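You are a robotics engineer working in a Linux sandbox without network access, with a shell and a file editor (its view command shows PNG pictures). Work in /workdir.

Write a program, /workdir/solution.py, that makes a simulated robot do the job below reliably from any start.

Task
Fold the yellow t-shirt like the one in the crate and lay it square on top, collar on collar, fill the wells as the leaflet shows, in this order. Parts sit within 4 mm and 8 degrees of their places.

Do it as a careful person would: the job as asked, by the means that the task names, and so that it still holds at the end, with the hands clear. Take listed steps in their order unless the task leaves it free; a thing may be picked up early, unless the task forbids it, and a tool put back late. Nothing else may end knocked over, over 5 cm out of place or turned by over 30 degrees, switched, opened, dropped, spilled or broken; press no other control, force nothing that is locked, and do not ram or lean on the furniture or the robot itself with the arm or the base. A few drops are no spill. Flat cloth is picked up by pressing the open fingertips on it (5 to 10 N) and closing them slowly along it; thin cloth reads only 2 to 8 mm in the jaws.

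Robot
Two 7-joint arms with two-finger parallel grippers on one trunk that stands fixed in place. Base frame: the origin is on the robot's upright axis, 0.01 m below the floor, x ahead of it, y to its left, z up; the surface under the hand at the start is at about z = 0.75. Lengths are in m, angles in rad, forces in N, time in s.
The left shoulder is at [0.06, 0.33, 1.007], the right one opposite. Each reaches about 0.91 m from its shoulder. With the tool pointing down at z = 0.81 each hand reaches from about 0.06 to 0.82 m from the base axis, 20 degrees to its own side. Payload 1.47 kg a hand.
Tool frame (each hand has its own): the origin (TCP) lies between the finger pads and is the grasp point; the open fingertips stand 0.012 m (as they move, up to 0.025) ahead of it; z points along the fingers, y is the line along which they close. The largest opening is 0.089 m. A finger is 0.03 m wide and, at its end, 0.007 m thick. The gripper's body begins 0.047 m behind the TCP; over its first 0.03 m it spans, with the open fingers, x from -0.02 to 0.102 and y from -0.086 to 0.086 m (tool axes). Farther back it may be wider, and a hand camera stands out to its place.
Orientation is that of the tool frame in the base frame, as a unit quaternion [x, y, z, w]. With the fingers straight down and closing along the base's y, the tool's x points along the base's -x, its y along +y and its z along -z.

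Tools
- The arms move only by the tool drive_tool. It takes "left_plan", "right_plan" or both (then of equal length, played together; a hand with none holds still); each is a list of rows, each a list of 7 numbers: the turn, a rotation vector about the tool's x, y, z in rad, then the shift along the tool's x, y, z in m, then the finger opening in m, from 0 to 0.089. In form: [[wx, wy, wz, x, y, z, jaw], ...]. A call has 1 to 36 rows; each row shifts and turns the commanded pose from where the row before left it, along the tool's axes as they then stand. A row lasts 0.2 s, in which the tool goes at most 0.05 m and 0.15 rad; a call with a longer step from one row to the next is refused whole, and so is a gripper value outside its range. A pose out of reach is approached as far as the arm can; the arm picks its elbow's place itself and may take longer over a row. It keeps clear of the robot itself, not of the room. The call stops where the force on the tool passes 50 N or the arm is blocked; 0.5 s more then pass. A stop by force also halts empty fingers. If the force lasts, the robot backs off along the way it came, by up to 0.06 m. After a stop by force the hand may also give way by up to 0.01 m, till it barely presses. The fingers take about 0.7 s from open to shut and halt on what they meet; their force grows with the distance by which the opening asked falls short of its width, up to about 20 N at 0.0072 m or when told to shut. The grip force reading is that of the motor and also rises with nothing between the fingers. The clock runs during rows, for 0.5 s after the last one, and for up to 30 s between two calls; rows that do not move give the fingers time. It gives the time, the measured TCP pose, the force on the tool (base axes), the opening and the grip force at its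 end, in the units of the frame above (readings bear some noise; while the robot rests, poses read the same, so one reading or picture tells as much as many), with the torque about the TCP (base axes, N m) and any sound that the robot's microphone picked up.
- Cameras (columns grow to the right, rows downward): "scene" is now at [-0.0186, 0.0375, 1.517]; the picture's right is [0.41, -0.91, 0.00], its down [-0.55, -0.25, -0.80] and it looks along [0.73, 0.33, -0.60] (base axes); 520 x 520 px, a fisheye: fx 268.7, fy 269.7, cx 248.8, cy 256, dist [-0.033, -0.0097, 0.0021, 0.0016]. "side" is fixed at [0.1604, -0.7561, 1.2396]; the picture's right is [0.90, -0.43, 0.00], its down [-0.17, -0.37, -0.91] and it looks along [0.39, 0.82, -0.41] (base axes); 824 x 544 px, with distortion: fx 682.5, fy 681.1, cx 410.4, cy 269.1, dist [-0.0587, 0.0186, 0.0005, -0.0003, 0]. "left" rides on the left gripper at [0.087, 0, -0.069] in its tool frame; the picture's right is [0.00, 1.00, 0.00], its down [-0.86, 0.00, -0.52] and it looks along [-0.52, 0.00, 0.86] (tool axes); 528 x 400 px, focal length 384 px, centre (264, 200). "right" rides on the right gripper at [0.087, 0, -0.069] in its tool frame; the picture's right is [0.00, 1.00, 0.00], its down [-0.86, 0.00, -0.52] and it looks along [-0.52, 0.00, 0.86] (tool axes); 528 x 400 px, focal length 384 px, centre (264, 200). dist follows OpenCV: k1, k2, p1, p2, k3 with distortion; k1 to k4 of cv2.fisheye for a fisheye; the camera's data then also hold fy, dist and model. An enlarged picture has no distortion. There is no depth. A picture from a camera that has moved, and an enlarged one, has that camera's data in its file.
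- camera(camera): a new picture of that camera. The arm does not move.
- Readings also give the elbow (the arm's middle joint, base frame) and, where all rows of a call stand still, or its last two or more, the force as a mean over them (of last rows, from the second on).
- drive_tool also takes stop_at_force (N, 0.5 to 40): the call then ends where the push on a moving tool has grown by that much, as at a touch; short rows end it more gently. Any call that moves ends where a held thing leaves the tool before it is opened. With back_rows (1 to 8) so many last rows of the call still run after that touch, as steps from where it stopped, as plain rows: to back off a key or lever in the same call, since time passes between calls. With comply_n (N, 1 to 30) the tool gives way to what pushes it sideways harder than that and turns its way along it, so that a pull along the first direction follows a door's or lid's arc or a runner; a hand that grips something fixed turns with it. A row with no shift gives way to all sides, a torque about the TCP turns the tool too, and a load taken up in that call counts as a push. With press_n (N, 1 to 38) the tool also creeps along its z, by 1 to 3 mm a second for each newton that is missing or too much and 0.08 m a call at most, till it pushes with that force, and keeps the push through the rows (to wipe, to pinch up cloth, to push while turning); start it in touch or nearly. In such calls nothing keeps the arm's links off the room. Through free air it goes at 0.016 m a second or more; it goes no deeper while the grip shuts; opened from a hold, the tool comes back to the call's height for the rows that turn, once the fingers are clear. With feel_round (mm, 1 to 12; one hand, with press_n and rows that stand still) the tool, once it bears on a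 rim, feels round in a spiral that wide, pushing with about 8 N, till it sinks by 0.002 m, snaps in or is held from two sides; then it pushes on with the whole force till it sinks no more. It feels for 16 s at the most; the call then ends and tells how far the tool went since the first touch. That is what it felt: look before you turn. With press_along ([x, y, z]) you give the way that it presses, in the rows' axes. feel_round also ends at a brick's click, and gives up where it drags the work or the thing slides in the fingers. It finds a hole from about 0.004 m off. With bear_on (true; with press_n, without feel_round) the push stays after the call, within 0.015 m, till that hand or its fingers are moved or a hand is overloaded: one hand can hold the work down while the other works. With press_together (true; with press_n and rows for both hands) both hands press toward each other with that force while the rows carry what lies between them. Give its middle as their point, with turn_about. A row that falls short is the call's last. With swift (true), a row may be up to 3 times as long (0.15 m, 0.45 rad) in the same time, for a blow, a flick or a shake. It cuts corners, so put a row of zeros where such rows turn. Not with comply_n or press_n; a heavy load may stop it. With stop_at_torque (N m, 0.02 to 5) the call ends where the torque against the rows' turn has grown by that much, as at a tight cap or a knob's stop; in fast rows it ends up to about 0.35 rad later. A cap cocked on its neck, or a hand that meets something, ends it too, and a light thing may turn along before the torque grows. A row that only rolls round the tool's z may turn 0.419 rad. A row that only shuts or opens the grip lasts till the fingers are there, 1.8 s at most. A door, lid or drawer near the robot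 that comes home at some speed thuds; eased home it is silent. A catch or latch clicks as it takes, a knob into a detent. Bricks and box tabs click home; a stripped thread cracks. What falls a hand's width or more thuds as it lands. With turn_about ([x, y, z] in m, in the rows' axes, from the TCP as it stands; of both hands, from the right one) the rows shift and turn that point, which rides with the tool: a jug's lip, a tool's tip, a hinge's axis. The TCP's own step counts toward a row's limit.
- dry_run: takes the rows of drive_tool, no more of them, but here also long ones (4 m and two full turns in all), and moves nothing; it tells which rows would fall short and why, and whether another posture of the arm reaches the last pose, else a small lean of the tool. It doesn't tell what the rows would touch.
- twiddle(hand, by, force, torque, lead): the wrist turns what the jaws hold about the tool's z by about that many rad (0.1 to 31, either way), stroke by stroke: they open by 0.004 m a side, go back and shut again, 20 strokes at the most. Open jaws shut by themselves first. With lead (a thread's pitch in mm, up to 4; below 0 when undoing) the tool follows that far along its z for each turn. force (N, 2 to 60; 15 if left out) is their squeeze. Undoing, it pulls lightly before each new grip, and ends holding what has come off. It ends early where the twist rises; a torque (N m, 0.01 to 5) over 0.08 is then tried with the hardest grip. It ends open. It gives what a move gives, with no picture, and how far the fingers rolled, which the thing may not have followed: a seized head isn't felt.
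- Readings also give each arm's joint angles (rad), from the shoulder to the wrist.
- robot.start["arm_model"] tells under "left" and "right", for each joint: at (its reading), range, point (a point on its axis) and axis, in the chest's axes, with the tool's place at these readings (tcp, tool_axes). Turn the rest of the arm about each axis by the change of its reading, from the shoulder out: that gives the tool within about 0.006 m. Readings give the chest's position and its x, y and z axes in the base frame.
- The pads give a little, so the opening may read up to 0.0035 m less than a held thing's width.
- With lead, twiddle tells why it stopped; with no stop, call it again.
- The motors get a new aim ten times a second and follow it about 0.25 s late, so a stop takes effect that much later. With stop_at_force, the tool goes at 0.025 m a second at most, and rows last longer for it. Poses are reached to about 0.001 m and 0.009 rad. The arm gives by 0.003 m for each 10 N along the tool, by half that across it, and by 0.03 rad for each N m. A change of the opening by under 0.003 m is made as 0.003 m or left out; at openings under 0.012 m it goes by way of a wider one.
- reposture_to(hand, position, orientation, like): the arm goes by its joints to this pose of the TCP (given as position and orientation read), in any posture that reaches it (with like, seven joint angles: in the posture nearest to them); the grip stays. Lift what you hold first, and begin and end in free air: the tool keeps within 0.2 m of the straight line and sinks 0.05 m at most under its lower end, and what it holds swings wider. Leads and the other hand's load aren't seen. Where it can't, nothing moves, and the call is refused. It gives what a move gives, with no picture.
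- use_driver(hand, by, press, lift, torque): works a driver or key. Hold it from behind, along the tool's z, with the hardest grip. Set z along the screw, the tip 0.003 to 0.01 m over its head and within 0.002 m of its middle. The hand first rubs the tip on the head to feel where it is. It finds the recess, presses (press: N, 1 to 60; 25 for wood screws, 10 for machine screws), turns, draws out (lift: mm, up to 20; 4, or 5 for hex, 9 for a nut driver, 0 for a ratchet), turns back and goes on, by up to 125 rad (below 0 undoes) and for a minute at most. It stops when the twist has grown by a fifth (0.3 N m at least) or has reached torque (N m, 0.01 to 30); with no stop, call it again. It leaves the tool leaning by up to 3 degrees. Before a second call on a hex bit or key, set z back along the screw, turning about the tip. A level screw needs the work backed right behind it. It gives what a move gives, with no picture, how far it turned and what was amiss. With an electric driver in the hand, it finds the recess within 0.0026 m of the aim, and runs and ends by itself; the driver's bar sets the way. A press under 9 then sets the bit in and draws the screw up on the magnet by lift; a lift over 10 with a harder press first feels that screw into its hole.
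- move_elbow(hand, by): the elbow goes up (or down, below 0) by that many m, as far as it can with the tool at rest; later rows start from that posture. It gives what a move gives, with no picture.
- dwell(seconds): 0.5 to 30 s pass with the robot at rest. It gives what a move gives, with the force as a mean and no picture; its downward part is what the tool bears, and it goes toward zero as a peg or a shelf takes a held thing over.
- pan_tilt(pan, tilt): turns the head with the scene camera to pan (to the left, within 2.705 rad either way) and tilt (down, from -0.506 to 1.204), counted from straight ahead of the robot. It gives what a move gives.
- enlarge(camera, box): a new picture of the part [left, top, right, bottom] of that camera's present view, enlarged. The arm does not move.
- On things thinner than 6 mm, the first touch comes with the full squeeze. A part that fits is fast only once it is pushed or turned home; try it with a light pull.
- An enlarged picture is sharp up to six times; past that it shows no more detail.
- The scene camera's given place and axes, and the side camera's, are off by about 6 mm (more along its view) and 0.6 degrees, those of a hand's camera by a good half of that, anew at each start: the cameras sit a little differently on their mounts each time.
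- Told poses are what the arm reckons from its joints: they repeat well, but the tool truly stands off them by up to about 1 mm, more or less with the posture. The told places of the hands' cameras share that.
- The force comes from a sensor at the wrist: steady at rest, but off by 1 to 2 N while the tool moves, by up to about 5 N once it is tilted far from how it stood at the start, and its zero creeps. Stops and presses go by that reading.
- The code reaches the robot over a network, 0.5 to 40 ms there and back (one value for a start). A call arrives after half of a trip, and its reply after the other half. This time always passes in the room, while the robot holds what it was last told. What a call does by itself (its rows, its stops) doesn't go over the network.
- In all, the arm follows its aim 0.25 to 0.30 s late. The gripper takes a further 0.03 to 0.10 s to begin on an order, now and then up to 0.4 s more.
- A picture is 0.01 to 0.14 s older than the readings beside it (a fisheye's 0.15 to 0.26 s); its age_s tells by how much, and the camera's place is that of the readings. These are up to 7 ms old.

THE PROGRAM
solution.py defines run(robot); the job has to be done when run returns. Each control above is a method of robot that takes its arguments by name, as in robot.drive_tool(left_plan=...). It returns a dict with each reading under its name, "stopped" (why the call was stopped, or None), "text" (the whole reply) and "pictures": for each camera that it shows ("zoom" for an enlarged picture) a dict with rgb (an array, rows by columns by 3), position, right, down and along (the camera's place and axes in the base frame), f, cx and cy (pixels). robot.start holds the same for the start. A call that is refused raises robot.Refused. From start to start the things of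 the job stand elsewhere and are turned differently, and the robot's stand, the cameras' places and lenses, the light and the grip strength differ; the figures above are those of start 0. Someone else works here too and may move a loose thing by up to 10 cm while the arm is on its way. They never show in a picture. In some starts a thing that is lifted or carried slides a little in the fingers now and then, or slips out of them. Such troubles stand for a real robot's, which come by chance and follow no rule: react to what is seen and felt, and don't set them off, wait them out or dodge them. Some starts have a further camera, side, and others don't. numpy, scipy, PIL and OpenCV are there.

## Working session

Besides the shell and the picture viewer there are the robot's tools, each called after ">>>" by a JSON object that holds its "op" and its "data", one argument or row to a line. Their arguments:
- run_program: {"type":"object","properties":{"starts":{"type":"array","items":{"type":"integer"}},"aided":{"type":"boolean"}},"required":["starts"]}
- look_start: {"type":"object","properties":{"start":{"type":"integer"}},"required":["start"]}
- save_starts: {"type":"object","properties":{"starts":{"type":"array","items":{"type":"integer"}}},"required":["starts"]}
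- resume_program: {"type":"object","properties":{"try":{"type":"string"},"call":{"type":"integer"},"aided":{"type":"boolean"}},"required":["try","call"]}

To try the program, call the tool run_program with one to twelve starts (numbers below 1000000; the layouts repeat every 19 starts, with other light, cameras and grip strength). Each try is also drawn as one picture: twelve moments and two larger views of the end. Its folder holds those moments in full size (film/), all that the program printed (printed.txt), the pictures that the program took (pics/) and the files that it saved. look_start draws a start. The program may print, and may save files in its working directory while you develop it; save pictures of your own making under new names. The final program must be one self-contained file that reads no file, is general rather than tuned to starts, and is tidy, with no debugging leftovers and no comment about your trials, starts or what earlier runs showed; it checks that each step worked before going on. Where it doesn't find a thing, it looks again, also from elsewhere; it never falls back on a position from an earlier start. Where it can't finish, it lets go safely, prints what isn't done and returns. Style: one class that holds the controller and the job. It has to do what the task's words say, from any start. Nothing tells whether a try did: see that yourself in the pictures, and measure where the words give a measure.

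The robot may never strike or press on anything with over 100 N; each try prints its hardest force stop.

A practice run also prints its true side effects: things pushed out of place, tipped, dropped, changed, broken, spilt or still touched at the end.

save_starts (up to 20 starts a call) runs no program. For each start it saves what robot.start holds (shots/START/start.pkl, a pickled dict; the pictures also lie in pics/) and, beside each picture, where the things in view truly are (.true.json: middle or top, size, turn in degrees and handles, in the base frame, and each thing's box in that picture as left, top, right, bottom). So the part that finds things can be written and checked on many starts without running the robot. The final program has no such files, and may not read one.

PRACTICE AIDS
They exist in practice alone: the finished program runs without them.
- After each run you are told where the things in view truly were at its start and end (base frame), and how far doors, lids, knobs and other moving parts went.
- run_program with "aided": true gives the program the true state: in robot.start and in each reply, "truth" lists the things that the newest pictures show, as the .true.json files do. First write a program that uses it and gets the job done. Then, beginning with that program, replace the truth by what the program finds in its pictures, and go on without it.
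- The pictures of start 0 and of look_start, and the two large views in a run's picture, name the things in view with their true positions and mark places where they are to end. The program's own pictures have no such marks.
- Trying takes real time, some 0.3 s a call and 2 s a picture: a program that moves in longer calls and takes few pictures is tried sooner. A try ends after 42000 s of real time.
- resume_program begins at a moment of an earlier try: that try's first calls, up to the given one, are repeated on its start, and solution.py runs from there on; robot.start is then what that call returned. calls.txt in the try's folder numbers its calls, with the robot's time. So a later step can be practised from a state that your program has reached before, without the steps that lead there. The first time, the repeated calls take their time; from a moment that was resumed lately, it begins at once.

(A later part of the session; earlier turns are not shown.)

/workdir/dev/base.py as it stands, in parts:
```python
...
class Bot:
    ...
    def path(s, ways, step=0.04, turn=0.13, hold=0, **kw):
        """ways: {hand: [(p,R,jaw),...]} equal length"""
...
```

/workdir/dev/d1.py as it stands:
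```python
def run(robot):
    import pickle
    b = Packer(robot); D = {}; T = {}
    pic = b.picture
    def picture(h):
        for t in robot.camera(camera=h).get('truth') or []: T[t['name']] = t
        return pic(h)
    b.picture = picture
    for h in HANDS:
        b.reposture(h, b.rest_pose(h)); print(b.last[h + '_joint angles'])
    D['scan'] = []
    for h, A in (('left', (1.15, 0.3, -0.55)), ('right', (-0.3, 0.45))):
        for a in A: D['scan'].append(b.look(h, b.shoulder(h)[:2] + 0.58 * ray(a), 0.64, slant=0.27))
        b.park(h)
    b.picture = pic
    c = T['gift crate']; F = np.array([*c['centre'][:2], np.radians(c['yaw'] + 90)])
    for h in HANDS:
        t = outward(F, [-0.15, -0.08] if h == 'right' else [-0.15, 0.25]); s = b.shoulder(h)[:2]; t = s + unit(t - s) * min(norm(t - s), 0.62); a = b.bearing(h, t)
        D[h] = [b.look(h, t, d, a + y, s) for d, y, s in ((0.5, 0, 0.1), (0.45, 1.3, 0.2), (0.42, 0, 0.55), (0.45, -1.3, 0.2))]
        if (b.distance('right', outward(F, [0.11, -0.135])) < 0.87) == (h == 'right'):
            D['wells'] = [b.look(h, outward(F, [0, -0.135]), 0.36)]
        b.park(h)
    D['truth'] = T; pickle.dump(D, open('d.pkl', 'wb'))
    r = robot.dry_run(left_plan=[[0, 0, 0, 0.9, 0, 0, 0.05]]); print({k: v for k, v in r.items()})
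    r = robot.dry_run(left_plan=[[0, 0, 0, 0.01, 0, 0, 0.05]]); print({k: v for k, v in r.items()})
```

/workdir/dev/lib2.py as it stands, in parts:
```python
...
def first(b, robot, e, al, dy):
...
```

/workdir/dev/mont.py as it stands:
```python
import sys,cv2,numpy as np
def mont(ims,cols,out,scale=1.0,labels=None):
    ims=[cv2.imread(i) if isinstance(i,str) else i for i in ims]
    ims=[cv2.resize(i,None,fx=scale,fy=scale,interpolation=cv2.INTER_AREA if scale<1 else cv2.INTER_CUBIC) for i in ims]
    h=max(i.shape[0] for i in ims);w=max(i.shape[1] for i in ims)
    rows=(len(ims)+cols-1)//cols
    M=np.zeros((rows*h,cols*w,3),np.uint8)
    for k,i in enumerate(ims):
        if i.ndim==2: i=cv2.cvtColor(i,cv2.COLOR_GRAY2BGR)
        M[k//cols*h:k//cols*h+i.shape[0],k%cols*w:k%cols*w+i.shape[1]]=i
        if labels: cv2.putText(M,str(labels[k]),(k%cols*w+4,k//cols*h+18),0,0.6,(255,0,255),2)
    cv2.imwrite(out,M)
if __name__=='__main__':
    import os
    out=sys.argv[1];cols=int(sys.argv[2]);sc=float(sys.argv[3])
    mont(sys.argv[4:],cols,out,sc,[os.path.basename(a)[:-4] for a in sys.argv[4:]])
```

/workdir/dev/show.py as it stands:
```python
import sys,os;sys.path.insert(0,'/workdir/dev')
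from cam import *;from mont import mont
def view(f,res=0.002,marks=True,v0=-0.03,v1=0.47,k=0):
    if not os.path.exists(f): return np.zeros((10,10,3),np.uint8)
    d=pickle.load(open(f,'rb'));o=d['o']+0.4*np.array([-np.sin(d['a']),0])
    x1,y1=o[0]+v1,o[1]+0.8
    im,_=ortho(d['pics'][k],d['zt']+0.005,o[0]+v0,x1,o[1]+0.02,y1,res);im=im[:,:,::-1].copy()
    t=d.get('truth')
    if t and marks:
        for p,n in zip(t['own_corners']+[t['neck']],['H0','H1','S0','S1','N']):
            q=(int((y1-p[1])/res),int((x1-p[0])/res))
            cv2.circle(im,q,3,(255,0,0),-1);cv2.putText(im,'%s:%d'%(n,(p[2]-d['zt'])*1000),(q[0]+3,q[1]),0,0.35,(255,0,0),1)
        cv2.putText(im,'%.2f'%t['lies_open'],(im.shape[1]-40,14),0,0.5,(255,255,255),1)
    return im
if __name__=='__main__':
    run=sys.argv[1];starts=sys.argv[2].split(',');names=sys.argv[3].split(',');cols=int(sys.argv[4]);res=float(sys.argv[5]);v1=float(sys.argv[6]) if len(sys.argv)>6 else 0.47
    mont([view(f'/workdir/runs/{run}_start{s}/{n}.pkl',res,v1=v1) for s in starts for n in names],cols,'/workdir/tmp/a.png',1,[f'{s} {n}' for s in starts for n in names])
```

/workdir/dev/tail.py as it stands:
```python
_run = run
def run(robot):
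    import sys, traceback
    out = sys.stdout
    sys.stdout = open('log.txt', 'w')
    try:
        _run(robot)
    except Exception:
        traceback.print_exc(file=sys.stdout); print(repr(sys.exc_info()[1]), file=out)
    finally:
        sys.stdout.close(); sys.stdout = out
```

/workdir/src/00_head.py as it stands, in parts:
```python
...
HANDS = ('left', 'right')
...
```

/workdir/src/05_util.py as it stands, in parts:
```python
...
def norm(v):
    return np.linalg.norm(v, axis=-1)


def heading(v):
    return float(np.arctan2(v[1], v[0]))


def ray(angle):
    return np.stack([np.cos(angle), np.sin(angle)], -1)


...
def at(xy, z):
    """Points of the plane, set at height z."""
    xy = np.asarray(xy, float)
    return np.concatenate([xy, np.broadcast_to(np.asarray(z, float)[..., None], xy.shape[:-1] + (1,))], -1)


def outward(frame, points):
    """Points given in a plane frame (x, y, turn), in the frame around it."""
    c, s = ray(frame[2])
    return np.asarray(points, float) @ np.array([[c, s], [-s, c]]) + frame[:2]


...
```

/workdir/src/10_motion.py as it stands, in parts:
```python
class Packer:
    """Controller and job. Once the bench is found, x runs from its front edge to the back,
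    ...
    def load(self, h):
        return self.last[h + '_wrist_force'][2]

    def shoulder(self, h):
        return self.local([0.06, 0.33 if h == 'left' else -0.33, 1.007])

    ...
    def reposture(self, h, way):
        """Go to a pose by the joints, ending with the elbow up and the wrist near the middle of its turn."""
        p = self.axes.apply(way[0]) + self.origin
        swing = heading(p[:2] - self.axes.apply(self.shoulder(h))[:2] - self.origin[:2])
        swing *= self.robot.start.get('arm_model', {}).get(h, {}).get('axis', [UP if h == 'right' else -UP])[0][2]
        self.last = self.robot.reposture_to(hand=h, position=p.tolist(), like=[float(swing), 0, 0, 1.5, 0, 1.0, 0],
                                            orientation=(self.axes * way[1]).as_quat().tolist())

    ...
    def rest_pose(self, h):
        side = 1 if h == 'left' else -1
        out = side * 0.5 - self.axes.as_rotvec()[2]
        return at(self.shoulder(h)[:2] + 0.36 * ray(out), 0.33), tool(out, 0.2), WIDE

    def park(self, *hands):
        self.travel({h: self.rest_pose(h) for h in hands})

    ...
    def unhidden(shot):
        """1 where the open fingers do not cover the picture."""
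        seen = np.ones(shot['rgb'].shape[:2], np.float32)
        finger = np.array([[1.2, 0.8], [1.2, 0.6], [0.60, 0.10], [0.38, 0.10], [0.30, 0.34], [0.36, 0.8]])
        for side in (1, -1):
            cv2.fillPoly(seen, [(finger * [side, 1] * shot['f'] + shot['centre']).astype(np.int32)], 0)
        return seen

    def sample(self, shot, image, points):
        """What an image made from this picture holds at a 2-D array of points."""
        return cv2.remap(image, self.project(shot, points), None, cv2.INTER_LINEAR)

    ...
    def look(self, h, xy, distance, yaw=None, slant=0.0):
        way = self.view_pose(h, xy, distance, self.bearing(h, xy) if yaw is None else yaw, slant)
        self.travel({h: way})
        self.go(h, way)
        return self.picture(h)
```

>>> {"op": "run_program", "data": {
  "starts": [19,20,23,25,28,36],
  "aided": true
}}

```text
start 19: the program ran to its end; ended at 24 s after 24 calls; force stops 0; side effects: none; picture: runs/016_start19/film.png
truly, at the start (base frame, m): yellow t-shirt middle [0.575, 0.616, 0.769], its own corners (two of the hem, then the upper outer ends) [[0.525, 0.582, 0.748], [0.542, 0.634, 0.744], [0.591, 0.585, 0.744], [0.545, 0.759, 0.75]], the middle of its top edge [0.607, 0.661, 0.744], 21% lying open; coffee tin middle [0.451, -0.128, 0.79], turned -78.0 degrees; honey jar middle [0.466, 0.19, 0.775], turned 127.0 degrees; nut tin middle [0.476, -0.235, 0.771], turned -69.0 degrees; soap carton middle [0.588, -0.361, 0.778], turned -87.0 degrees; gift crate middle [0.676, -0.042, 0.761], turned -85.0 degrees; folded yellow t-shirt middle [0.669, 0.007, 0.761], turned -85.0 degrees
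truly, at the end (base frame, m): yellow t-shirt middle [0.575, 0.616, 0.769], its own corners (two of the hem, then the upper outer ends) [[0.525, 0.582, 0.748], [0.542, 0.634, 0.744], [0.591, 0.585, 0.744], [0.545, 0.759, 0.75]], the middle of its top edge [0.607, 0.661, 0.744], 21% lying open; coffee tin middle [0.451, -0.128, 0.79], turned -78.0 degrees; honey jar middle [0.466, 0.19, 0.775], turned 127.0 degrees; nut tin middle [0.476, -0.235, 0.771], turned -69.0 degrees; soap carton middle [0.588, -0.361, 0.778], turned -87.0 degrees
KeyError('gift crate')

start 20: the program ran to its end; ended at 27 s after 24 calls; force stops 0; side effects: none; picture: runs/016_start20/film.png
truly, at the start (base frame, m): yellow t-shirt middle [0.558, 0.772, 0.774], its own corners (two of the hem, then the upper outer ends) [[0.511, 0.736, 0.753], [0.525, 0.788, 0.75], [0.576, 0.743, 0.749], [0.52, 0.913, 0.755]], the middle of its top edge [0.587, 0.82, 0.75], 20% lying open; coffee tin middle [0.46, 0.071, 0.795], turned -86.0 degrees; honey jar middle [0.518, 0.491, 0.78], turned -10.0 degrees; nut tin middle [0.436, -0.067, 0.776], turned 78.0 degrees; soap carton middle [0.466, 0.167, 0.783], turned -174.0 degrees; gift crate middle [0.66, 0.201, 0.766], turned -85.0 degrees; folded yellow t-shirt middle [0.653, 0.251, 0.766], turned -85.0 degrees
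truly, at the end (base frame, m): yellow t-shirt middle [0.558, 0.772, 0.774], its own corners (two of the hem, then the upper outer ends) [[0.511, 0.736, 0.753], [0.525, 0.788, 0.75], [0.576, 0.743, 0.749], [0.52, 0.913, 0.755]], the middle of its top edge [0.587, 0.82, 0.75], 20% lying open; coffee tin middle [0.46, 0.071, 0.795], turned -86.0 degrees; honey jar middle [0.518, 0.491, 0.78], turned -10.0 degrees; nut tin middle [0.436, -0.067, 0.776], turned 78.0 degrees; soap carton middle [0.466, 0.167, 0.783], turned -174.0 degrees
KeyError('gift crate')

start 23: the program ran to its end; ended at 25 s after 24 calls; force stops 0; side effects: none; picture: runs/016_start23/film.png
truly, at the start (base frame, m): yellow t-shirt middle [0.689, 0.244, 0.763], its own corners (two of the hem, then the upper outer ends) [[0.63, 0.237, 0.742], [0.668, 0.275, 0.738], [0.689, 0.209, 0.737], [0.73, 0.384, 0.743]], the middle of its top edge [0.738, 0.269, 0.738], 20% lying open; coffee tin middle [0.577, -0.666, 0.784], turned 71.0 degrees; honey jar middle [0.611, -0.15, 0.769], turned -12.0 degrees; nut tin middle [0.503, -0.453, 0.764], turned 77.0 degrees; soap carton middle [0.522, -0.182, 0.771], turned 1.0 degrees; gift crate middle [0.731, -0.389, 0.754], turned -95.0 degrees; folded yellow t-shirt middle [0.733, -0.34, 0.755], turned -96.0 degrees
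truly, at the end (base frame, m): yellow t-shirt middle [0.689, 0.244, 0.763], its own corners (two of the hem, then the upper outer ends) [[0.63, 0.237, 0.742], [0.668, 0.275, 0.738], [0.689, 0.209, 0.737], [0.73, 0.384, 0.743]], the middle of its top edge [0.738, 0.269, 0.738], 20% lying open; coffee tin middle [0.577, -0.666, 0.784], turned 71.0 degrees; honey jar middle [0.611, -0.15, 0.769], turned -12.0 degrees; nut tin middle [0.503, -0.453, 0.764], turned 77.0 degrees; soap carton middle [0.522, -0.182, 0.771], turned 1.0 degrees
KeyError('gift crate')

start 25: the program ran to its end; ended at 26 s after 24 calls; force stops 0; side effects: none; picture: runs/016_start25/film.png
truly, at the start (base frame, m): yellow t-shirt middle [0.707, 0.258, 0.761], its own corners (two of the hem, then the upper outer ends) [[0.65, 0.239, 0.74], [0.679, 0.284, 0.736], [0.714, 0.224, 0.736], [0.714, 0.404, 0.742]], the middle of its top edge [0.749, 0.294, 0.736], 20% lying open; coffee tin middle [0.548, -0.483, 0.782], turned -23.0 degrees; honey jar middle [0.667, -0.151, 0.767], turned -42.0 degrees; nut tin middle [0.555, -0.688, 0.763], turned 153.0 degrees; soap carton middle [0.566, -0.401, 0.77], turned -131.0 degrees
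truly, at the end (base frame, m): yellow t-shirt middle [0.707, 0.258, 0.761], its own corners (two of the hem, then the upper outer ends) [[0.65, 0.239, 0.74], [0.679, 0.284, 0.736], [0.714, 0.224, 0.736], [0.714, 0.404, 0.742]], the middle of its top edge [0.749, 0.294, 0.736], 20% lying open; coffee tin middle [0.548, -0.483, 0.782], turned -23.0 degrees; honey jar middle [0.667, -0.151, 0.767], turned -42.0 degrees; nut tin middle [0.555, -0.688, 0.763], turned 153.0 degrees; soap carton middle [0.566, -0.401, 0.77], turned -131.0 degrees
KeyError('gift crate')

start 28: the program ran to its end; ended at 25 s after 24 calls; force stops 0; side effects: none; picture: runs/016_start28/film.png
truly, at the start (base frame, m): yellow t-shirt middle [0.637, 0.626, 0.769], its own corners (two of the hem, then the upper outer ends) [[0.583, 0.601, 0.748], [0.608, 0.649, 0.744], [0.648, 0.593, 0.743], [0.632, 0.772, 0.749]], the middle of its top edge [0.676, 0.665, 0.744], 21% lying open; coffee tin middle [0.424, -0.133, 0.79], turned 98.0 degrees; honey jar middle [0.449, 0.153, 0.775], turned 46.0 degrees; nut tin middle [0.531, -0.368, 0.77], turned -81.0 degrees; soap carton middle [0.481, 0.053, 0.777], turned 53.0 degrees; folded yellow t-shirt middle [0.679, -0.022, 0.761], turned -93.0 degrees; gift crate middle [0.679, -0.071, 0.76], turned -93.0 degrees
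truly, at the end (base frame, m): yellow t-shirt middle [0.637, 0.626, 0.769], its own corners (two of the hem, then the upper outer ends) [[0.583, 0.601, 0.748], [0.608, 0.649, 0.744], [0.648, 0.593, 0.743], [0.632, 0.772, 0.749]], the middle of its top edge [0.676, 0.665, 0.744], 21% lying open; coffee tin middle [0.424, -0.133, 0.79], turned 98.0 degrees; honey jar middle [0.449, 0.153, 0.775], turned 46.0 degrees; nut tin middle [0.531, -0.368, 0.77], turned -81.0 degrees; soap carton middle [0.481, 0.053, 0.777], turned 53.0 degrees
KeyError('gift crate')

start 36: the program ran to its end; ended at 25 s after 24 calls; force stops 0; side effects: none; picture: runs/016_start36/film.png
truly, at the start (base frame, m): yellow t-shirt middle [0.63, 0.654, 0.758], its own corners (two of the hem, then the upper outer ends) [[0.571, 0.647, 0.737], [0.609, 0.685, 0.733], [0.63, 0.619, 0.733], [0.669, 0.795, 0.739]], the middle of its top edge [0.679, 0.68, 0.733], 20% lying open; coffee tin middle [0.498, -0.072, 0.779], turned 155.0 degrees; honey jar middle [0.585, 0.289, 0.764], turned 122.0 degrees; nut tin middle [0.47, 0.091, 0.76], turned 50.0 degrees; soap carton middle [0.568, -0.242, 0.767], turned 159.0 degrees
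truly, at the end (base frame, m): yellow t-shirt middle [0.63, 0.654, 0.758], its own corners (two of the hem, then the upper outer ends) [[0.571, 0.647, 0.737], [0.609, 0.685, 0.733], [0.63, 0.619, 0.733], [0.669, 0.795, 0.739]], the middle of its top edge [0.679, 0.68, 0.733], 20% lying open; coffee tin middle [0.498, -0.072, 0.779], turned 155.0 degrees; honey jar middle [0.585, 0.289, 0.764], turned 122.0 degrees; nut tin middle [0.47, 0.091, 0.76], turned 50.0 degrees; soap carton middle [0.568, -0.242, 0.767], turned 159.0 degrees
KeyError('gift crate')
```

```bash
cd /workdir; cat runs/016_start19/log.txt | cut -c1-900; python3 - <<'E'
import sys;sys.path.insert(0,'dev')
from show import *
d=pickle.load(open('runs/016_start19/d.pkl','rb'))
mont([p['rgb'][...,::-1].copy() for p in d['scan'][1:2]+d['scan'][3:]+d['left']+d['right']+d['wells']],4,'tmp/a.png',0.75,['']*20)
E
```

```text
[-1.169, -0.663, 0.483, 2.29, 0.358, 1.274, -0.321]
[-1.166, -0.665, 0.48, 2.293, 0.36, 1.271, -0.325]
Traceback (most recent call last):
  File "solution.py", line 312, in run
    _run(robot)
    ~~~~^^^^^^^
  File "solution.py", line 296, in run
    c = T['gift crate']; F = np.array([*c['centre'][:2], np.radians(c['yaw'] + 90)])
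        ~^^^^^^^^^^^^^^
KeyError: 'gift crate'Traceback (most recent call last):
  File "<stdin>", line 3, in <module>
FileNotFoundError: [Errno 2] No such file or directory: 'runs/016_start19/d.pkl'
```

View /workdir/tmp/a.png

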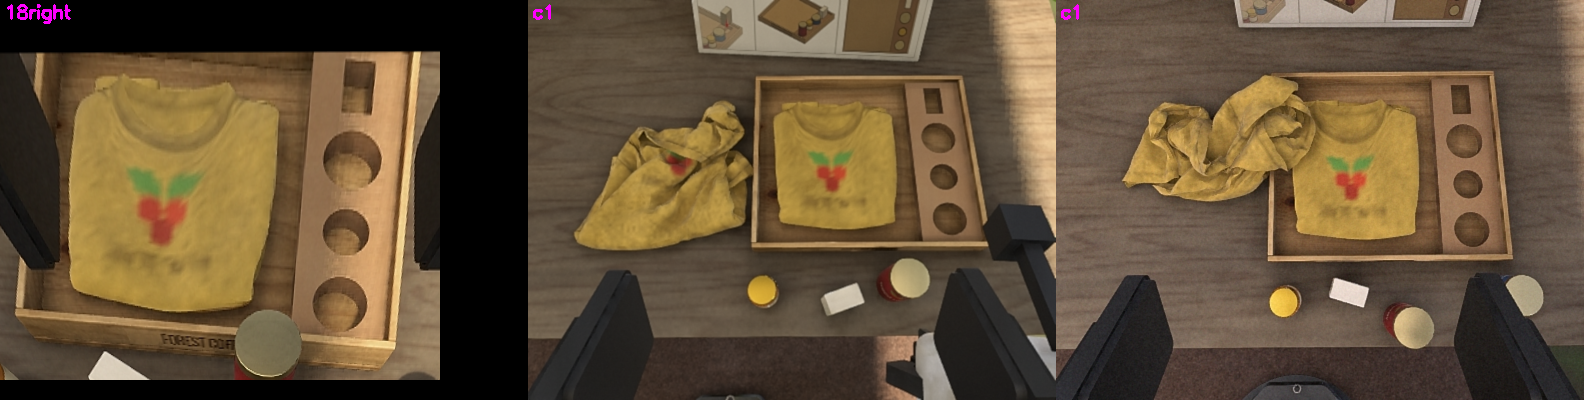

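```bash
cd /workdir && cat > mk.sh <<'E'
cd /workdir; cat src/[0-9]*.py > dev/sol.py; cat dev/sol.py "$@" > solution.py; python3 -c "import solution"
E
cat > dev/off.py <<'E'
import sys,json,glob,pickle,os;sys.path.insert(0,'/workdir/dev')
os.system('cd /workdir; cat src/[0-9]*.py > dev/sol.py')
from sol import *
from mont import mont
np.set_printoptions(precision=4,suppress=True,linewidth=170)
class Fake: start={}
def shot(f):
    d=json.load(open(f[:-4]+'.json'))
    return dict(hand=f[:-4].split('_')[-1],rgb=cv2.imread(f)[...,::-1].copy(),f=d['f'],position=np.array(d['position']),centre=np.array([d['cx'],d['cy']])-0.5,axes=np.array([d['right'],d['down'],d['along']]).T,n=int(f.split('/')[-1].split('_')[0]))
def shots(run):
    return sorted([shot(f) for f in glob.glob(f'/workdir/runs/{run}/pics/*t.png') if '/000_' not in f],key=lambda s:s['n'])
def show(ims,cols,sc=1,lab=None):
    mont([np.ascontiguousarray((i if i.ndim==3 else np.dstack([i]*3))[...,::-1]).astype(np.uint8) for i in ims],cols,'/workdir/tmp/a.png',sc,[str(x) for x in lab] if lab else ['']*len(ims))
E
python3 - <<'E'
import sys;sys.path.insert(0,'dev')
from off import *
show([p['rgb'] for s in (19,25,36) for p in shots(f'016_start{s}')[::2]],5,0.58)
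E
```

```text
(no output)
```

View /workdir/tmp/a.png

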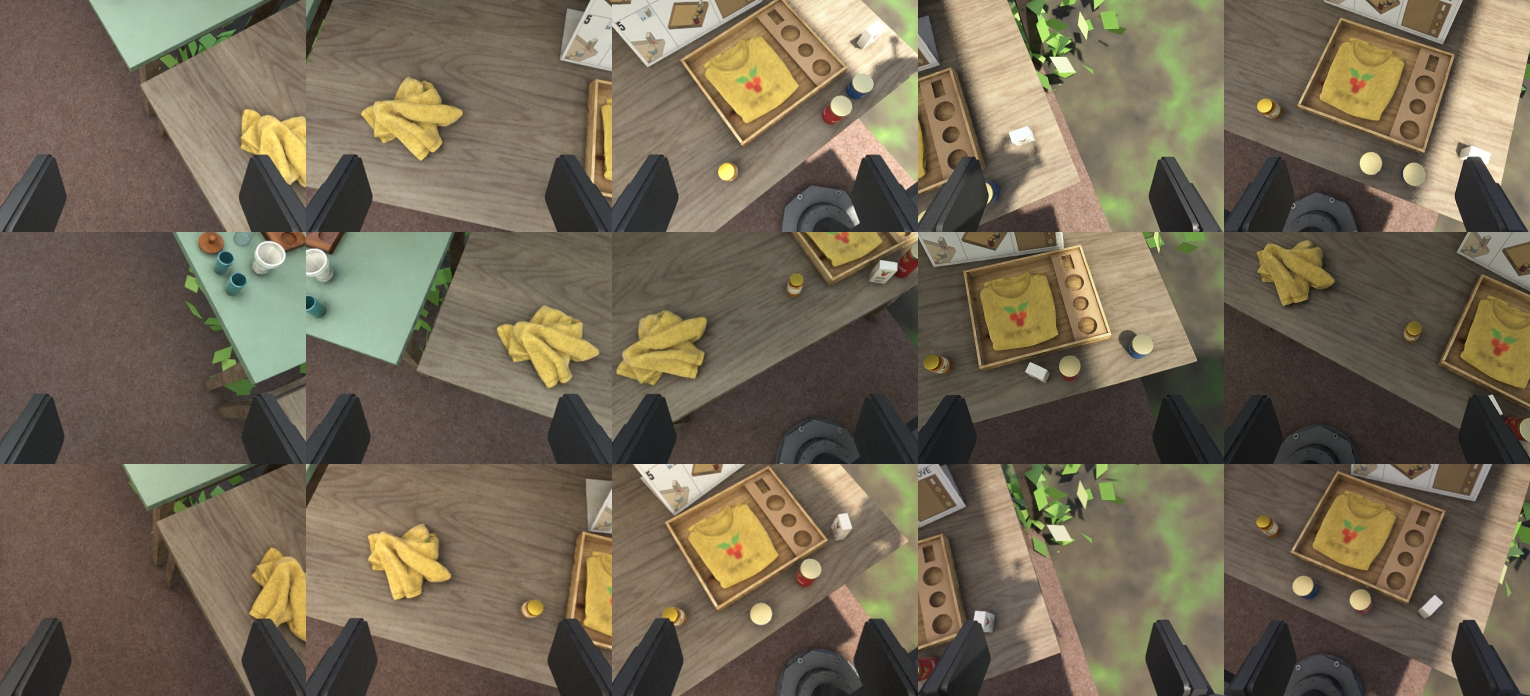

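```bash
cd /workdir && cat >> src/05_util.py <<'E'


def grid(low, high, cell):
    """Points of a rectangle of the plane, as an array of x by y by 2."""
    return np.stack(np.meshgrid(*[np.arange(a, b, cell) for a, b in zip(low, high)], indexing='ij'), -1)


def disc(radius):
    return cv2.getStructuringElement(cv2.MORPH_ELLIPSE, (2 * radius + 1,) * 2)


def blobs(mask):
    """The connected pieces of a mask, largest first."""
    count, labels, stats, _ = cv2.connectedComponentsWithStats(mask.astype(np.uint8))
    return [labels == i for i in sorted(range(1, count), key=lambda i: -stats[i, cv2.CC_STAT_AREA])[:12]]


def colours(rgb):
    """Masks of the colours that matter here."""
    r, g, b = np.moveaxis(cv2.GaussianBlur(rgb.astype(np.float32), (0, 0), 0.8) + 4, -1, 0)
    return dict(yellow=(b < 0.66 * g) & (g > 0.72 * r) & (g < 1.06 * r) & (g > 35),
                red=(r > 1.6 * g) & (r > 1.6 * b) & (r > 35),
                green=(g > 1.08 * r) & (g > 1.25 * b) & (g > 35),
                blue=(b > 1.5 * r) & (b > 1.15 * g) & (b > 25))
E
cat > src/20_see.py <<'E'

    # ------------------------------------------------------------------ finding the bench and the crate

    def find_print(self, shot, XY, z):
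        """The berries printed on a shirt's chest as (x, y, heading toward the collar), or None."""
        seen = self.sample(shot, self.unhidden(shot), at(XY, z)) > 0.99
        tint = colours(self.sample(shot, shot['rgb'], at(XY, z)))
        cell = norm(XY[1, 0] - XY[0, 0])
        for berries in blobs(tint['red'] & seen):
            if not 5e-4 < berries.sum() * cell ** 2 < 4e-3:
                continue
            middle = XY[berries].mean(0)
            away = norm(XY - middle)
            leaves = tint['green'] & seen & (away < 0.07)
            if (tint['yellow'] & seen)[(away > 0.05) & (away < 0.075)].mean() > 0.6 and leaves.sum() * cell ** 2 > 2e-4:
                return np.array([*middle, heading(XY[leaves].mean(0) - middle)])
        return None

    def search(self):
        """Look round with both hands until the folded shirt shows. Gives the rough frame of the crate."""
        for h, bearings in (('right', (0.3, -0.35)), ('left', (-0.4, 0.35)), ('right', (0.9, -1.0)), ('left', (1.1, -0.9))):
            for bearing in bearings:
                middle = self.shoulder(h)[:2] + 0.6 * ray(bearing)
                found = self.find_print(self.look(h, middle, 0.64, slant=0.3), grid(middle - 0.6, middle + 0.6, 0.003), 0.025)
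                if found is not None:
                    self.park(h)
                    return np.array([*outward(found, [0.025, -0.06]), found[2]])
            self.park(h)
        raise RuntimeError('the crate is nowhere in sight')
E
python3 - <<'E'
s=open('dev/d1.py').read()
a=s.index("    pic = b.picture");z=s.index("    for h in HANDS:\n        t =")
s=s[:a]+"    for h in HANDS: b.reposture(h, b.rest_pose(h))\n    F = D['F'] = b.search()\n"+s[z:]
open('dev/d1.py','w').write(s)
import sys;sys.path.insert(0,'dev')
from off import *
b=Packer(Fake)
for s in (19,20,23,25,28,36):
    print(s,[b.find_print(p,grid([0.1,-1],[1.1,1],0.003),0.025) for p in shots(f'016_start{s}')[4::2]])
E
sh mk.sh dev/d1.py dev/tail.py
```

```text
19 [array([0.642 , 0.0088, 0.137 ]), None, array([0.6332, 0.0101, 0.1404])]
20 [array([0.6298, 0.2587, 0.1552]), None, array([0.631 , 0.2486, 0.1469])]
23 [array([ 0.6964, -0.3178, -0.0959]), array([ 0.6993, -0.3359, -0.0205]), array([ 0.7006, -0.3299, -0.0477])]
25 [None, array([ 0.7333, -0.3808,  0.0095]), array([ 0.7264, -0.3799,  0.0133])]
28 [array([ 0.6418, -0.0172, -0.0105]), None, array([ 0.6403, -0.0181,  0.0063])]
36 [array([0.6634, 0.0579, 0.0732]), None, array([0.6588, 0.0509, 0.0957])]
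```

>>> {"op": "run_program", "data": {
  "starts": [0,1,2,4,6,7,8,10,13,14],
  "aided": true
}}

```text
start 0: the program ran to its end; ended at 20 s after 15 calls; force stops 0; side effects: none; picture: runs/017_start0/film.png
truly, at the start (base frame, m): yellow t-shirt middle [0.575, 0.616, 0.776], its own corners (two of the hem, then the upper outer ends) [[0.525, 0.583, 0.755], [0.542, 0.634, 0.751], [0.591, 0.585, 0.751], [0.545, 0.759, 0.757]], the middle of its top edge [0.606, 0.661, 0.751], 21% lying open; coffee tin middle [0.452, -0.128, 0.797], turned -78.0 degrees; honey jar middle [0.466, 0.191, 0.782], turned 127.0 degrees; nut tin middle [0.476, -0.235, 0.777], turned -69.0 degrees; soap carton middle [0.588, -0.36, 0.784], turned -87.0 degrees
truly, at the end (base frame, m): yellow t-shirt middle [0.575, 0.616, 0.776], its own corners (two of the hem, then the upper outer ends) [[0.525, 0.583, 0.755], [0.542, 0.634, 0.751], [0.591, 0.585, 0.751], [0.545, 0.759, 0.757]], the middle of its top edge [0.606, 0.661, 0.751], 21% lying open; coffee tin middle [0.452, -0.128, 0.797], turned -78.0 degrees; honey jar middle [0.466, 0.191, 0.782], turned 127.0 degrees; nut tin middle [0.476, -0.235, 0.777], turned -69.0 degrees; soap carton middle [0.588, -0.36, 0.784], turned -87.0 degrees
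Refused('it found no way there; nothing moved')

start 1: the program ran to its end; ended at 19 s after 15 calls; force stops 0; side effects: none; picture: runs/017_start1/film.png
truly, at the start (base frame, m): yellow t-shirt middle [0.558, 0.772, 0.761], its own corners (two of the hem, then the upper outer ends) [[0.511, 0.736, 0.74], [0.525, 0.788, 0.736], [0.576, 0.743, 0.735], [0.52, 0.913, 0.742]], the middle of its top edge [0.587, 0.82, 0.736], 20% lying open; coffee tin middle [0.46, 0.071, 0.782], turned -86.0 degrees; honey jar middle [0.518, 0.491, 0.767], turned -10.0 degrees; nut tin middle [0.436, -0.067, 0.762], turned 78.0 degrees; soap carton middle [0.466, 0.167, 0.769], turned -174.0 degrees; gift crate middle [0.66, 0.201, 0.752], turned -85.0 degrees; folded yellow t-shirt middle [0.653, 0.251, 0.753], turned -85.0 degrees
truly, at the end (base frame, m): yellow t-shirt middle [0.558, 0.772, 0.761], its own corners (two of the hem, then the upper outer ends) [[0.511, 0.736, 0.74], [0.525, 0.788, 0.736], [0.576, 0.743, 0.735], [0.52, 0.913, 0.742]], the middle of its top edge [0.587, 0.82, 0.736], 20% lying open; coffee tin middle [0.46, 0.071, 0.782], turned -86.0 degrees; honey jar middle [0.518, 0.491, 0.767], turned -10.0 degrees; nut tin middle [0.436, -0.067, 0.762], turned 78.0 degrees; soap carton middle [0.466, 0.167, 0.769], turned -174.0 degrees
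Refused('it found no way there; nothing moved')

start 2: the program ran to its end; ended at 39 s after 37 calls; force stops 0; side effects: none; picture: runs/017_start2/film.png
truly, at the start (base frame, m): yellow t-shirt middle [0.602, 0.454, 0.763], its own corners (two of the hem, then the upper outer ends) [[0.548, 0.428, 0.743], [0.572, 0.476, 0.739], [0.614, 0.421, 0.738], [0.592, 0.599, 0.744]], the middle of its top edge [0.64, 0.494, 0.739], 20% lying open; coffee tin middle [0.542, -0.254, 0.785], turned 74.0 degrees; honey jar middle [0.542, 0.045, 0.77], turned -117.0 degrees; nut tin middle [0.546, -0.369, 0.765], turned -167.0 degrees; soap carton middle [0.532, -0.102, 0.772], turned -70.0 degrees; gift crate middle [0.757, -0.174, 0.755], turned -89.0 degrees; folded yellow t-shirt middle [0.753, -0.124, 0.755], turned -89.0 degrees
truly, at the end (base frame, m): yellow t-shirt middle [0.602, 0.454, 0.763], its own corners (two of the hem, then the upper outer ends) [[0.548, 0.428, 0.743], [0.572, 0.476, 0.739], [0.614, 0.421, 0.738], [0.592, 0.599, 0.744]], the middle of its top edge [0.64, 0.494, 0.739], 20% lying open; coffee tin middle [0.542, -0.254, 0.785], turned 74.0 degrees; honey jar middle [0.542, 0.045, 0.77], turned -117.0 degrees; nut tin middle [0.546, -0.369, 0.765], turned -167.0 degrees; soap carton middle [0.532, -0.102, 0.772], turned -70.0 degrees

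start 4: the program ran to its end; ended at 30 s after 25 calls; force stops 0; side effects: none; picture: runs/017_start4/film.png
truly, at the start (base frame, m): yellow t-shirt middle [0.124, 0.891, 0.76], its own corners (two of the hem, then the upper outer ends) [[0.086, 0.844, 0.739], [0.087, 0.898, 0.735], [0.148, 0.866, 0.735], [0.053, 1.018, 0.741]], the middle of its top edge [0.141, 0.943, 0.735], 20% lying open; coffee tin middle [0.687, 0.169, 0.781], turned 116.0 degrees; honey jar middle [0.347, 0.557, 0.766], turned 33.0 degrees; nut tin middle [0.485, 0.266, 0.762], turned 122.0 degrees; soap carton middle [0.307, 0.471, 0.769], turned 46.0 degrees; folded yellow t-shirt middle [0.567, 0.509, 0.752], turned -51.0 degrees; gift crate middle [0.601, 0.472, 0.752], turned -50.0 degrees
truly, at the end (base frame, m): yellow t-shirt middle [0.124, 0.891, 0.76], its own corners (two of the hem, then the upper outer ends) [[0.086, 0.844, 0.739], [0.087, 0.898, 0.735], [0.148, 0.866, 0.735], [0.053, 1.018, 0.741]], the middle of its top edge [0.141, 0.943, 0.735], 20% lying open; coffee tin middle [0.687, 0.169, 0.781], turned 116.0 degrees; honey jar middle [0.347, 0.557, 0.766], turned 33.0 degrees; nut tin middle [0.485, 0.266, 0.762], turned 122.0 degrees; soap carton middle [0.307, 0.471, 0.769], turned 46.0 degrees
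Refused('it found no way there; nothing moved')

start 6: the program ran to its end; ended at 46 s after 40 calls; force stops 0; side effects: none; picture: runs/017_start6/film.png
truly, at the start (base frame, m): yellow t-shirt middle [0.707, 0.258, 0.762], its own corners (two of the hem, then the upper outer ends) [[0.65, 0.239, 0.741], [0.679, 0.284, 0.737], [0.714, 0.224, 0.737], [0.714, 0.404, 0.743]], the middle of its top edge [0.749, 0.294, 0.737], 20% lying open; coffee tin middle [0.548, -0.483, 0.783], turned -23.0 degrees; honey jar middle [0.667, -0.151, 0.768], turned -42.0 degrees; nut tin middle [0.555, -0.688, 0.763], turned 153.0 degrees; soap carton middle [0.566, -0.401, 0.77], turned -131.0 degrees; folded yellow t-shirt middle [0.769, -0.394, 0.754], turned -92.0 degrees; gift crate middle [0.771, -0.444, 0.753], turned -92.0 degrees
truly, at the end (base frame, m): yellow t-shirt middle [0.707, 0.258, 0.762], its own corners (two of the hem, then the upper outer ends) [[0.65, 0.239, 0.741], [0.679, 0.284, 0.737], [0.714, 0.224, 0.737], [0.714, 0.404, 0.743]], the middle of its top edge [0.749, 0.294, 0.737], 20% lying open; coffee tin middle [0.548, -0.483, 0.783], turned -23.0 degrees; honey jar middle [0.667, -0.151, 0.768], turned -42.0 degrees; nut tin middle [0.555, -0.688, 0.763], turned 153.0 degrees; soap carton middle [0.566, -0.401, 0.77], turned -131.0 degrees

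start 7: the program ran to its end; ended at 52 s after 40 calls; force stops 0; side effects: none; picture: runs/017_start7/film.png
truly, at the start (base frame, m): yellow t-shirt middle [0.672, 0.414, 0.775], its own corners (two of the hem, then the upper outer ends) [[0.614, 0.402, 0.754], [0.648, 0.443, 0.75], [0.676, 0.38, 0.75], [0.697, 0.558, 0.755]], the middle of its top edge [0.718, 0.445, 0.75], 20% lying open; coffee tin middle [0.489, -0.328, 0.796], turned -93.0 degrees; honey jar middle [0.54, 0.057, 0.781], turned 136.0 degrees; nut tin middle [0.514, -0.475, 0.776], turned -77.0 degrees; soap carton middle [0.506, -0.25, 0.783], turned 104.0 degrees; gift crate middle [0.719, -0.21, 0.766], turned -88.0 degrees; folded yellow t-shirt middle [0.714, -0.161, 0.767], turned -88.0 degrees
truly, at the end (base frame, m): yellow t-shirt middle [0.672, 0.414, 0.775], its own corners (two of the hem, then the upper outer ends) [[0.614, 0.402, 0.754], [0.648, 0.443, 0.75], [0.676, 0.38, 0.75], [0.697, 0.558, 0.755]], the middle of its top edge [0.718, 0.445, 0.75], 20% lying open; coffee tin middle [0.489, -0.328, 0.796], turned -93.0 degrees; honey jar middle [0.54, 0.057, 0.781], turned 136.0 degrees; nut tin middle [0.514, -0.475, 0.776], turned -77.0 degrees; soap carton middle [0.506, -0.25, 0.783], turned 104.0 degrees

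start 8: the program ran to its end; ended at 35 s after 28 calls; force stops 0; side effects: none; picture: runs/017_start8/film.png
truly, at the start (base frame, m): yellow t-shirt middle [0.677, 0.432, 0.76], its own corners (two of the hem, then the upper outer ends) [[0.619, 0.421, 0.739], [0.654, 0.462, 0.735], [0.68, 0.398, 0.734], [0.706, 0.576, 0.74]], the middle of its top edge [0.724, 0.462, 0.735], 20% lying open; coffee tin middle [0.507, -0.034, 0.781], turned 165.0 degrees; honey jar middle [0.474, -0.312, 0.766], turned 176.0 degrees; nut tin middle [0.489, -0.451, 0.761], turned 61.0 degrees; soap carton middle [0.504, -0.11, 0.768], turned -134.0 degrees; folded yellow t-shirt middle [0.704, -0.153, 0.752], turned -92.0 degrees; gift crate middle [0.706, -0.203, 0.751], turned -91.0 degrees
truly, at the end (base frame, m): yellow t-shirt middle [0.677, 0.432, 0.76], its own corners (two of the hem, then the upper outer ends) [[0.619, 0.421, 0.739], [0.654, 0.462, 0.735], [0.68, 0.398, 0.734], [0.706, 0.576, 0.74]], the middle of its top edge [0.724, 0.462, 0.735], 20% lying open; coffee tin middle [0.507, -0.034, 0.781], turned 165.0 degrees; honey jar middle [0.474, -0.312, 0.766], turned 176.0 degrees; nut tin middle [0.489, -0.451, 0.761], turned 61.0 degrees; soap carton middle [0.504, -0.11, 0.768], turned -134.0 degrees; gift crate middle [0.706, -0.203, 0.751], turned -91.0 degrees; folded yellow t-shirt middle [0.704, -0.153, 0.752], turned -92.0 degrees
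Refused('it found no way there; nothing moved')

start 10: the program ran to its end; ended at 42 s after 37 calls; force stops 0; side effects: none; picture: runs/017_start10/film.png
truly, at the start (base frame, m): yellow t-shirt middle [0.598, 0.34, 0.773], its own corners (two of the hem, then the upper outer ends) [[0.54, 0.328, 0.752], [0.575, 0.369, 0.748], [0.601, 0.306, 0.747], [0.625, 0.484, 0.753]], the middle of its top edge [0.645, 0.37, 0.748], 20% lying open; coffee tin middle [0.541, 0.022, 0.794], turned 136.0 degrees; honey jar middle [0.464, -0.098, 0.779], turned 161.0 degrees; nut tin middle [0.53, -0.49, 0.774], turned -131.0 degrees; soap carton middle [0.524, -0.183, 0.781], turned 22.0 degrees; gift crate middle [0.727, -0.225, 0.764], turned -87.0 degrees; folded yellow t-shirt middle [0.722, -0.176, 0.765], turned -88.0 degrees
truly, at the end (base frame, m): yellow t-shirt middle [0.598, 0.34, 0.773], its own corners (two of the hem, then the upper outer ends) [[0.54, 0.328, 0.752], [0.575, 0.369, 0.748], [0.601, 0.306, 0.747], [0.625, 0.484, 0.753]], the middle of its top edge [0.645, 0.37, 0.748], 20% lying open; coffee tin middle [0.541, 0.022, 0.794], turned 136.0 degrees; honey jar middle [0.464, -0.098, 0.779], turned 161.0 degrees; nut tin middle [0.53, -0.49, 0.774], turned -131.0 degrees; soap carton middle [0.524, -0.183, 0.781], turned 22.0 degrees

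start 13: the program ran to its end; ended at 19 s after 15 calls; force stops 0; side effects: none; picture: runs/017_start13/film.png
truly, at the start (base frame, m): yellow t-shirt middle [0.67, 0.317, 0.764], its own corners (two of the hem, then the upper outer ends) [[0.611, 0.313, 0.743], [0.65, 0.349, 0.74], [0.669, 0.282, 0.739], [0.715, 0.456, 0.745]], the middle of its top edge [0.72, 0.341, 0.74], 21% lying open; coffee tin middle [0.466, -0.247, 0.785], turned -179.0 degrees; honey jar middle [0.444, -0.131, 0.77], turned -75.0 degrees; nut tin middle [0.41, -0.386, 0.766], turned -109.0 degrees; soap carton middle [0.461, -0.025, 0.773], turned 100.0 degrees; folded yellow t-shirt middle [0.664, -0.228, 0.756], turned -96.0 degrees; gift crate middle [0.663, -0.278, 0.756], turned -95.0 degrees
truly, at the end (base frame, m): yellow t-shirt middle [0.67, 0.317, 0.764], its own corners (two of the hem, then the upper outer ends) [[0.611, 0.313, 0.743], [0.65, 0.349, 0.74], [0.669, 0.282, 0.739], [0.715, 0.456, 0.745]], the middle of its top edge [0.72, 0.341, 0.74], 21% lying open; coffee tin middle [0.466, -0.247, 0.785], turned -179.0 degrees; honey jar middle [0.444, -0.131, 0.77], turned -75.0 degrees; nut tin middle [0.41, -0.386, 0.766], turned -109.0 degrees; soap carton middle [0.461, -0.025, 0.773], turned 100.0 degrees
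Refused('it found no way there; nothing moved')

start 14: the program ran to its end; ended at 33 s after 28 calls; force stops 0; side effects: none; picture: runs/017_start14/film.png
truly, at the start (base frame, m): yellow t-shirt middle [0.624, 0.377, 0.759], its own corners (two of the hem, then the upper outer ends) [[0.581, 0.337, 0.738], [0.589, 0.39, 0.734], [0.645, 0.349, 0.734], [0.572, 0.514, 0.74]], the middle of its top edge [0.648, 0.427, 0.734], 20% lying open; coffee tin middle [0.472, -0.267, 0.78], turned 8.0 degrees; honey jar middle [0.559, 0.149, 0.765], turned 93.0 degrees; nut tin middle [0.564, -0.444, 0.761], turned 86.0 degrees; soap carton middle [0.476, -0.149, 0.768], turned 85.0 degrees; gift crate middle [0.71, -0.198, 0.751], turned -92.0 degrees; folded yellow t-shirt middle [0.709, -0.148, 0.751], turned -93.0 degrees
truly, at the end (base frame, m): yellow t-shirt middle [0.624, 0.377, 0.759], its own corners (two of the hem, then the upper outer ends) [[0.581, 0.337, 0.738], [0.589, 0.39, 0.734], [0.645, 0.349, 0.734], [0.572, 0.514, 0.74]], the middle of its top edge [0.648, 0.427, 0.734], 20% lying open; coffee tin middle [0.472, -0.267, 0.78], turned 8.0 degrees; honey jar middle [0.559, 0.149, 0.765], turned 93.0 degrees; nut tin middle [0.564, -0.444, 0.761], turned 86.0 degrees; soap carton middle [0.476, -0.149, 0.768], turned 85.0 degrees; gift crate middle [0.71, -0.198, 0.751], turned -92.0 degrees
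Refused('it found no way there; nothing moved')
```

```bash
cd /workdir; cat runs/017_start0/log.txt | cut -c1-900; python3 - <<'E'
import sys;sys.path.insert(0,'dev')
from off import *
d=pickle.load(open('runs/017_start0/d.pkl','rb'))
show([p['rgb'] for p in d['left'][:3]+d['right']+d['wells']],4,0.72)
E
```

```text
Traceback (most recent call last):
  File "solution.py", line 354, in run
    _run(robot)
    ~~~~^^^^^^^
  File "solution.py", line 341, in run
    D[h] = [b.look(h, t, d, a + y, s) for d, y, s in ((0.5, 0, 0.1), (0.45, 1.3, 0.2), (0.42, 0, 0.55), (0.45, -1.3, 0.2))]
            ~~~~~~^^^^^^^^^^^^^^^^^^^
  File "solution.py", line 301, in look
    self.travel({h: way})
    ~~~~~~~~~~~^^^^^^^^^^
  File "solution.py", line 239, in travel
    self.reposture(h, (at(goal[0][:2], max(goal[0][2], clear + 0.05)), goal[1]))
    ~~~~~~~~~~~~~~^^^^^^^^^^^^^^^^^^^^^^^^^^^^^^^^^^^^^^^^^^^^^^^^^^^^^^^^^^^^^^
  File "solution.py", line 220, in reposture
    self.last = self.robot.reposture_to(hand=h, position=p.tolist(), like=[float(swing), 0, 0, 1.5, 0, 1.0, 0],
                ~~~~~~~~~~~~~~~~~~~~~~~^^^^^^^^^^^^^^^^^^^^^^^^^^^^^^^^^^^^^^^^^^^^^^^^^^^^^^^^^^^^^^^^^^^^^^^^
Refused: it found no way there; nothing movedTraceback (most recent call last):
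  File "<stdin>", line 3, in <module>
FileNotFoundError: [Errno 2] No such file or directory: 'runs/017_start0/d.pkl'
```

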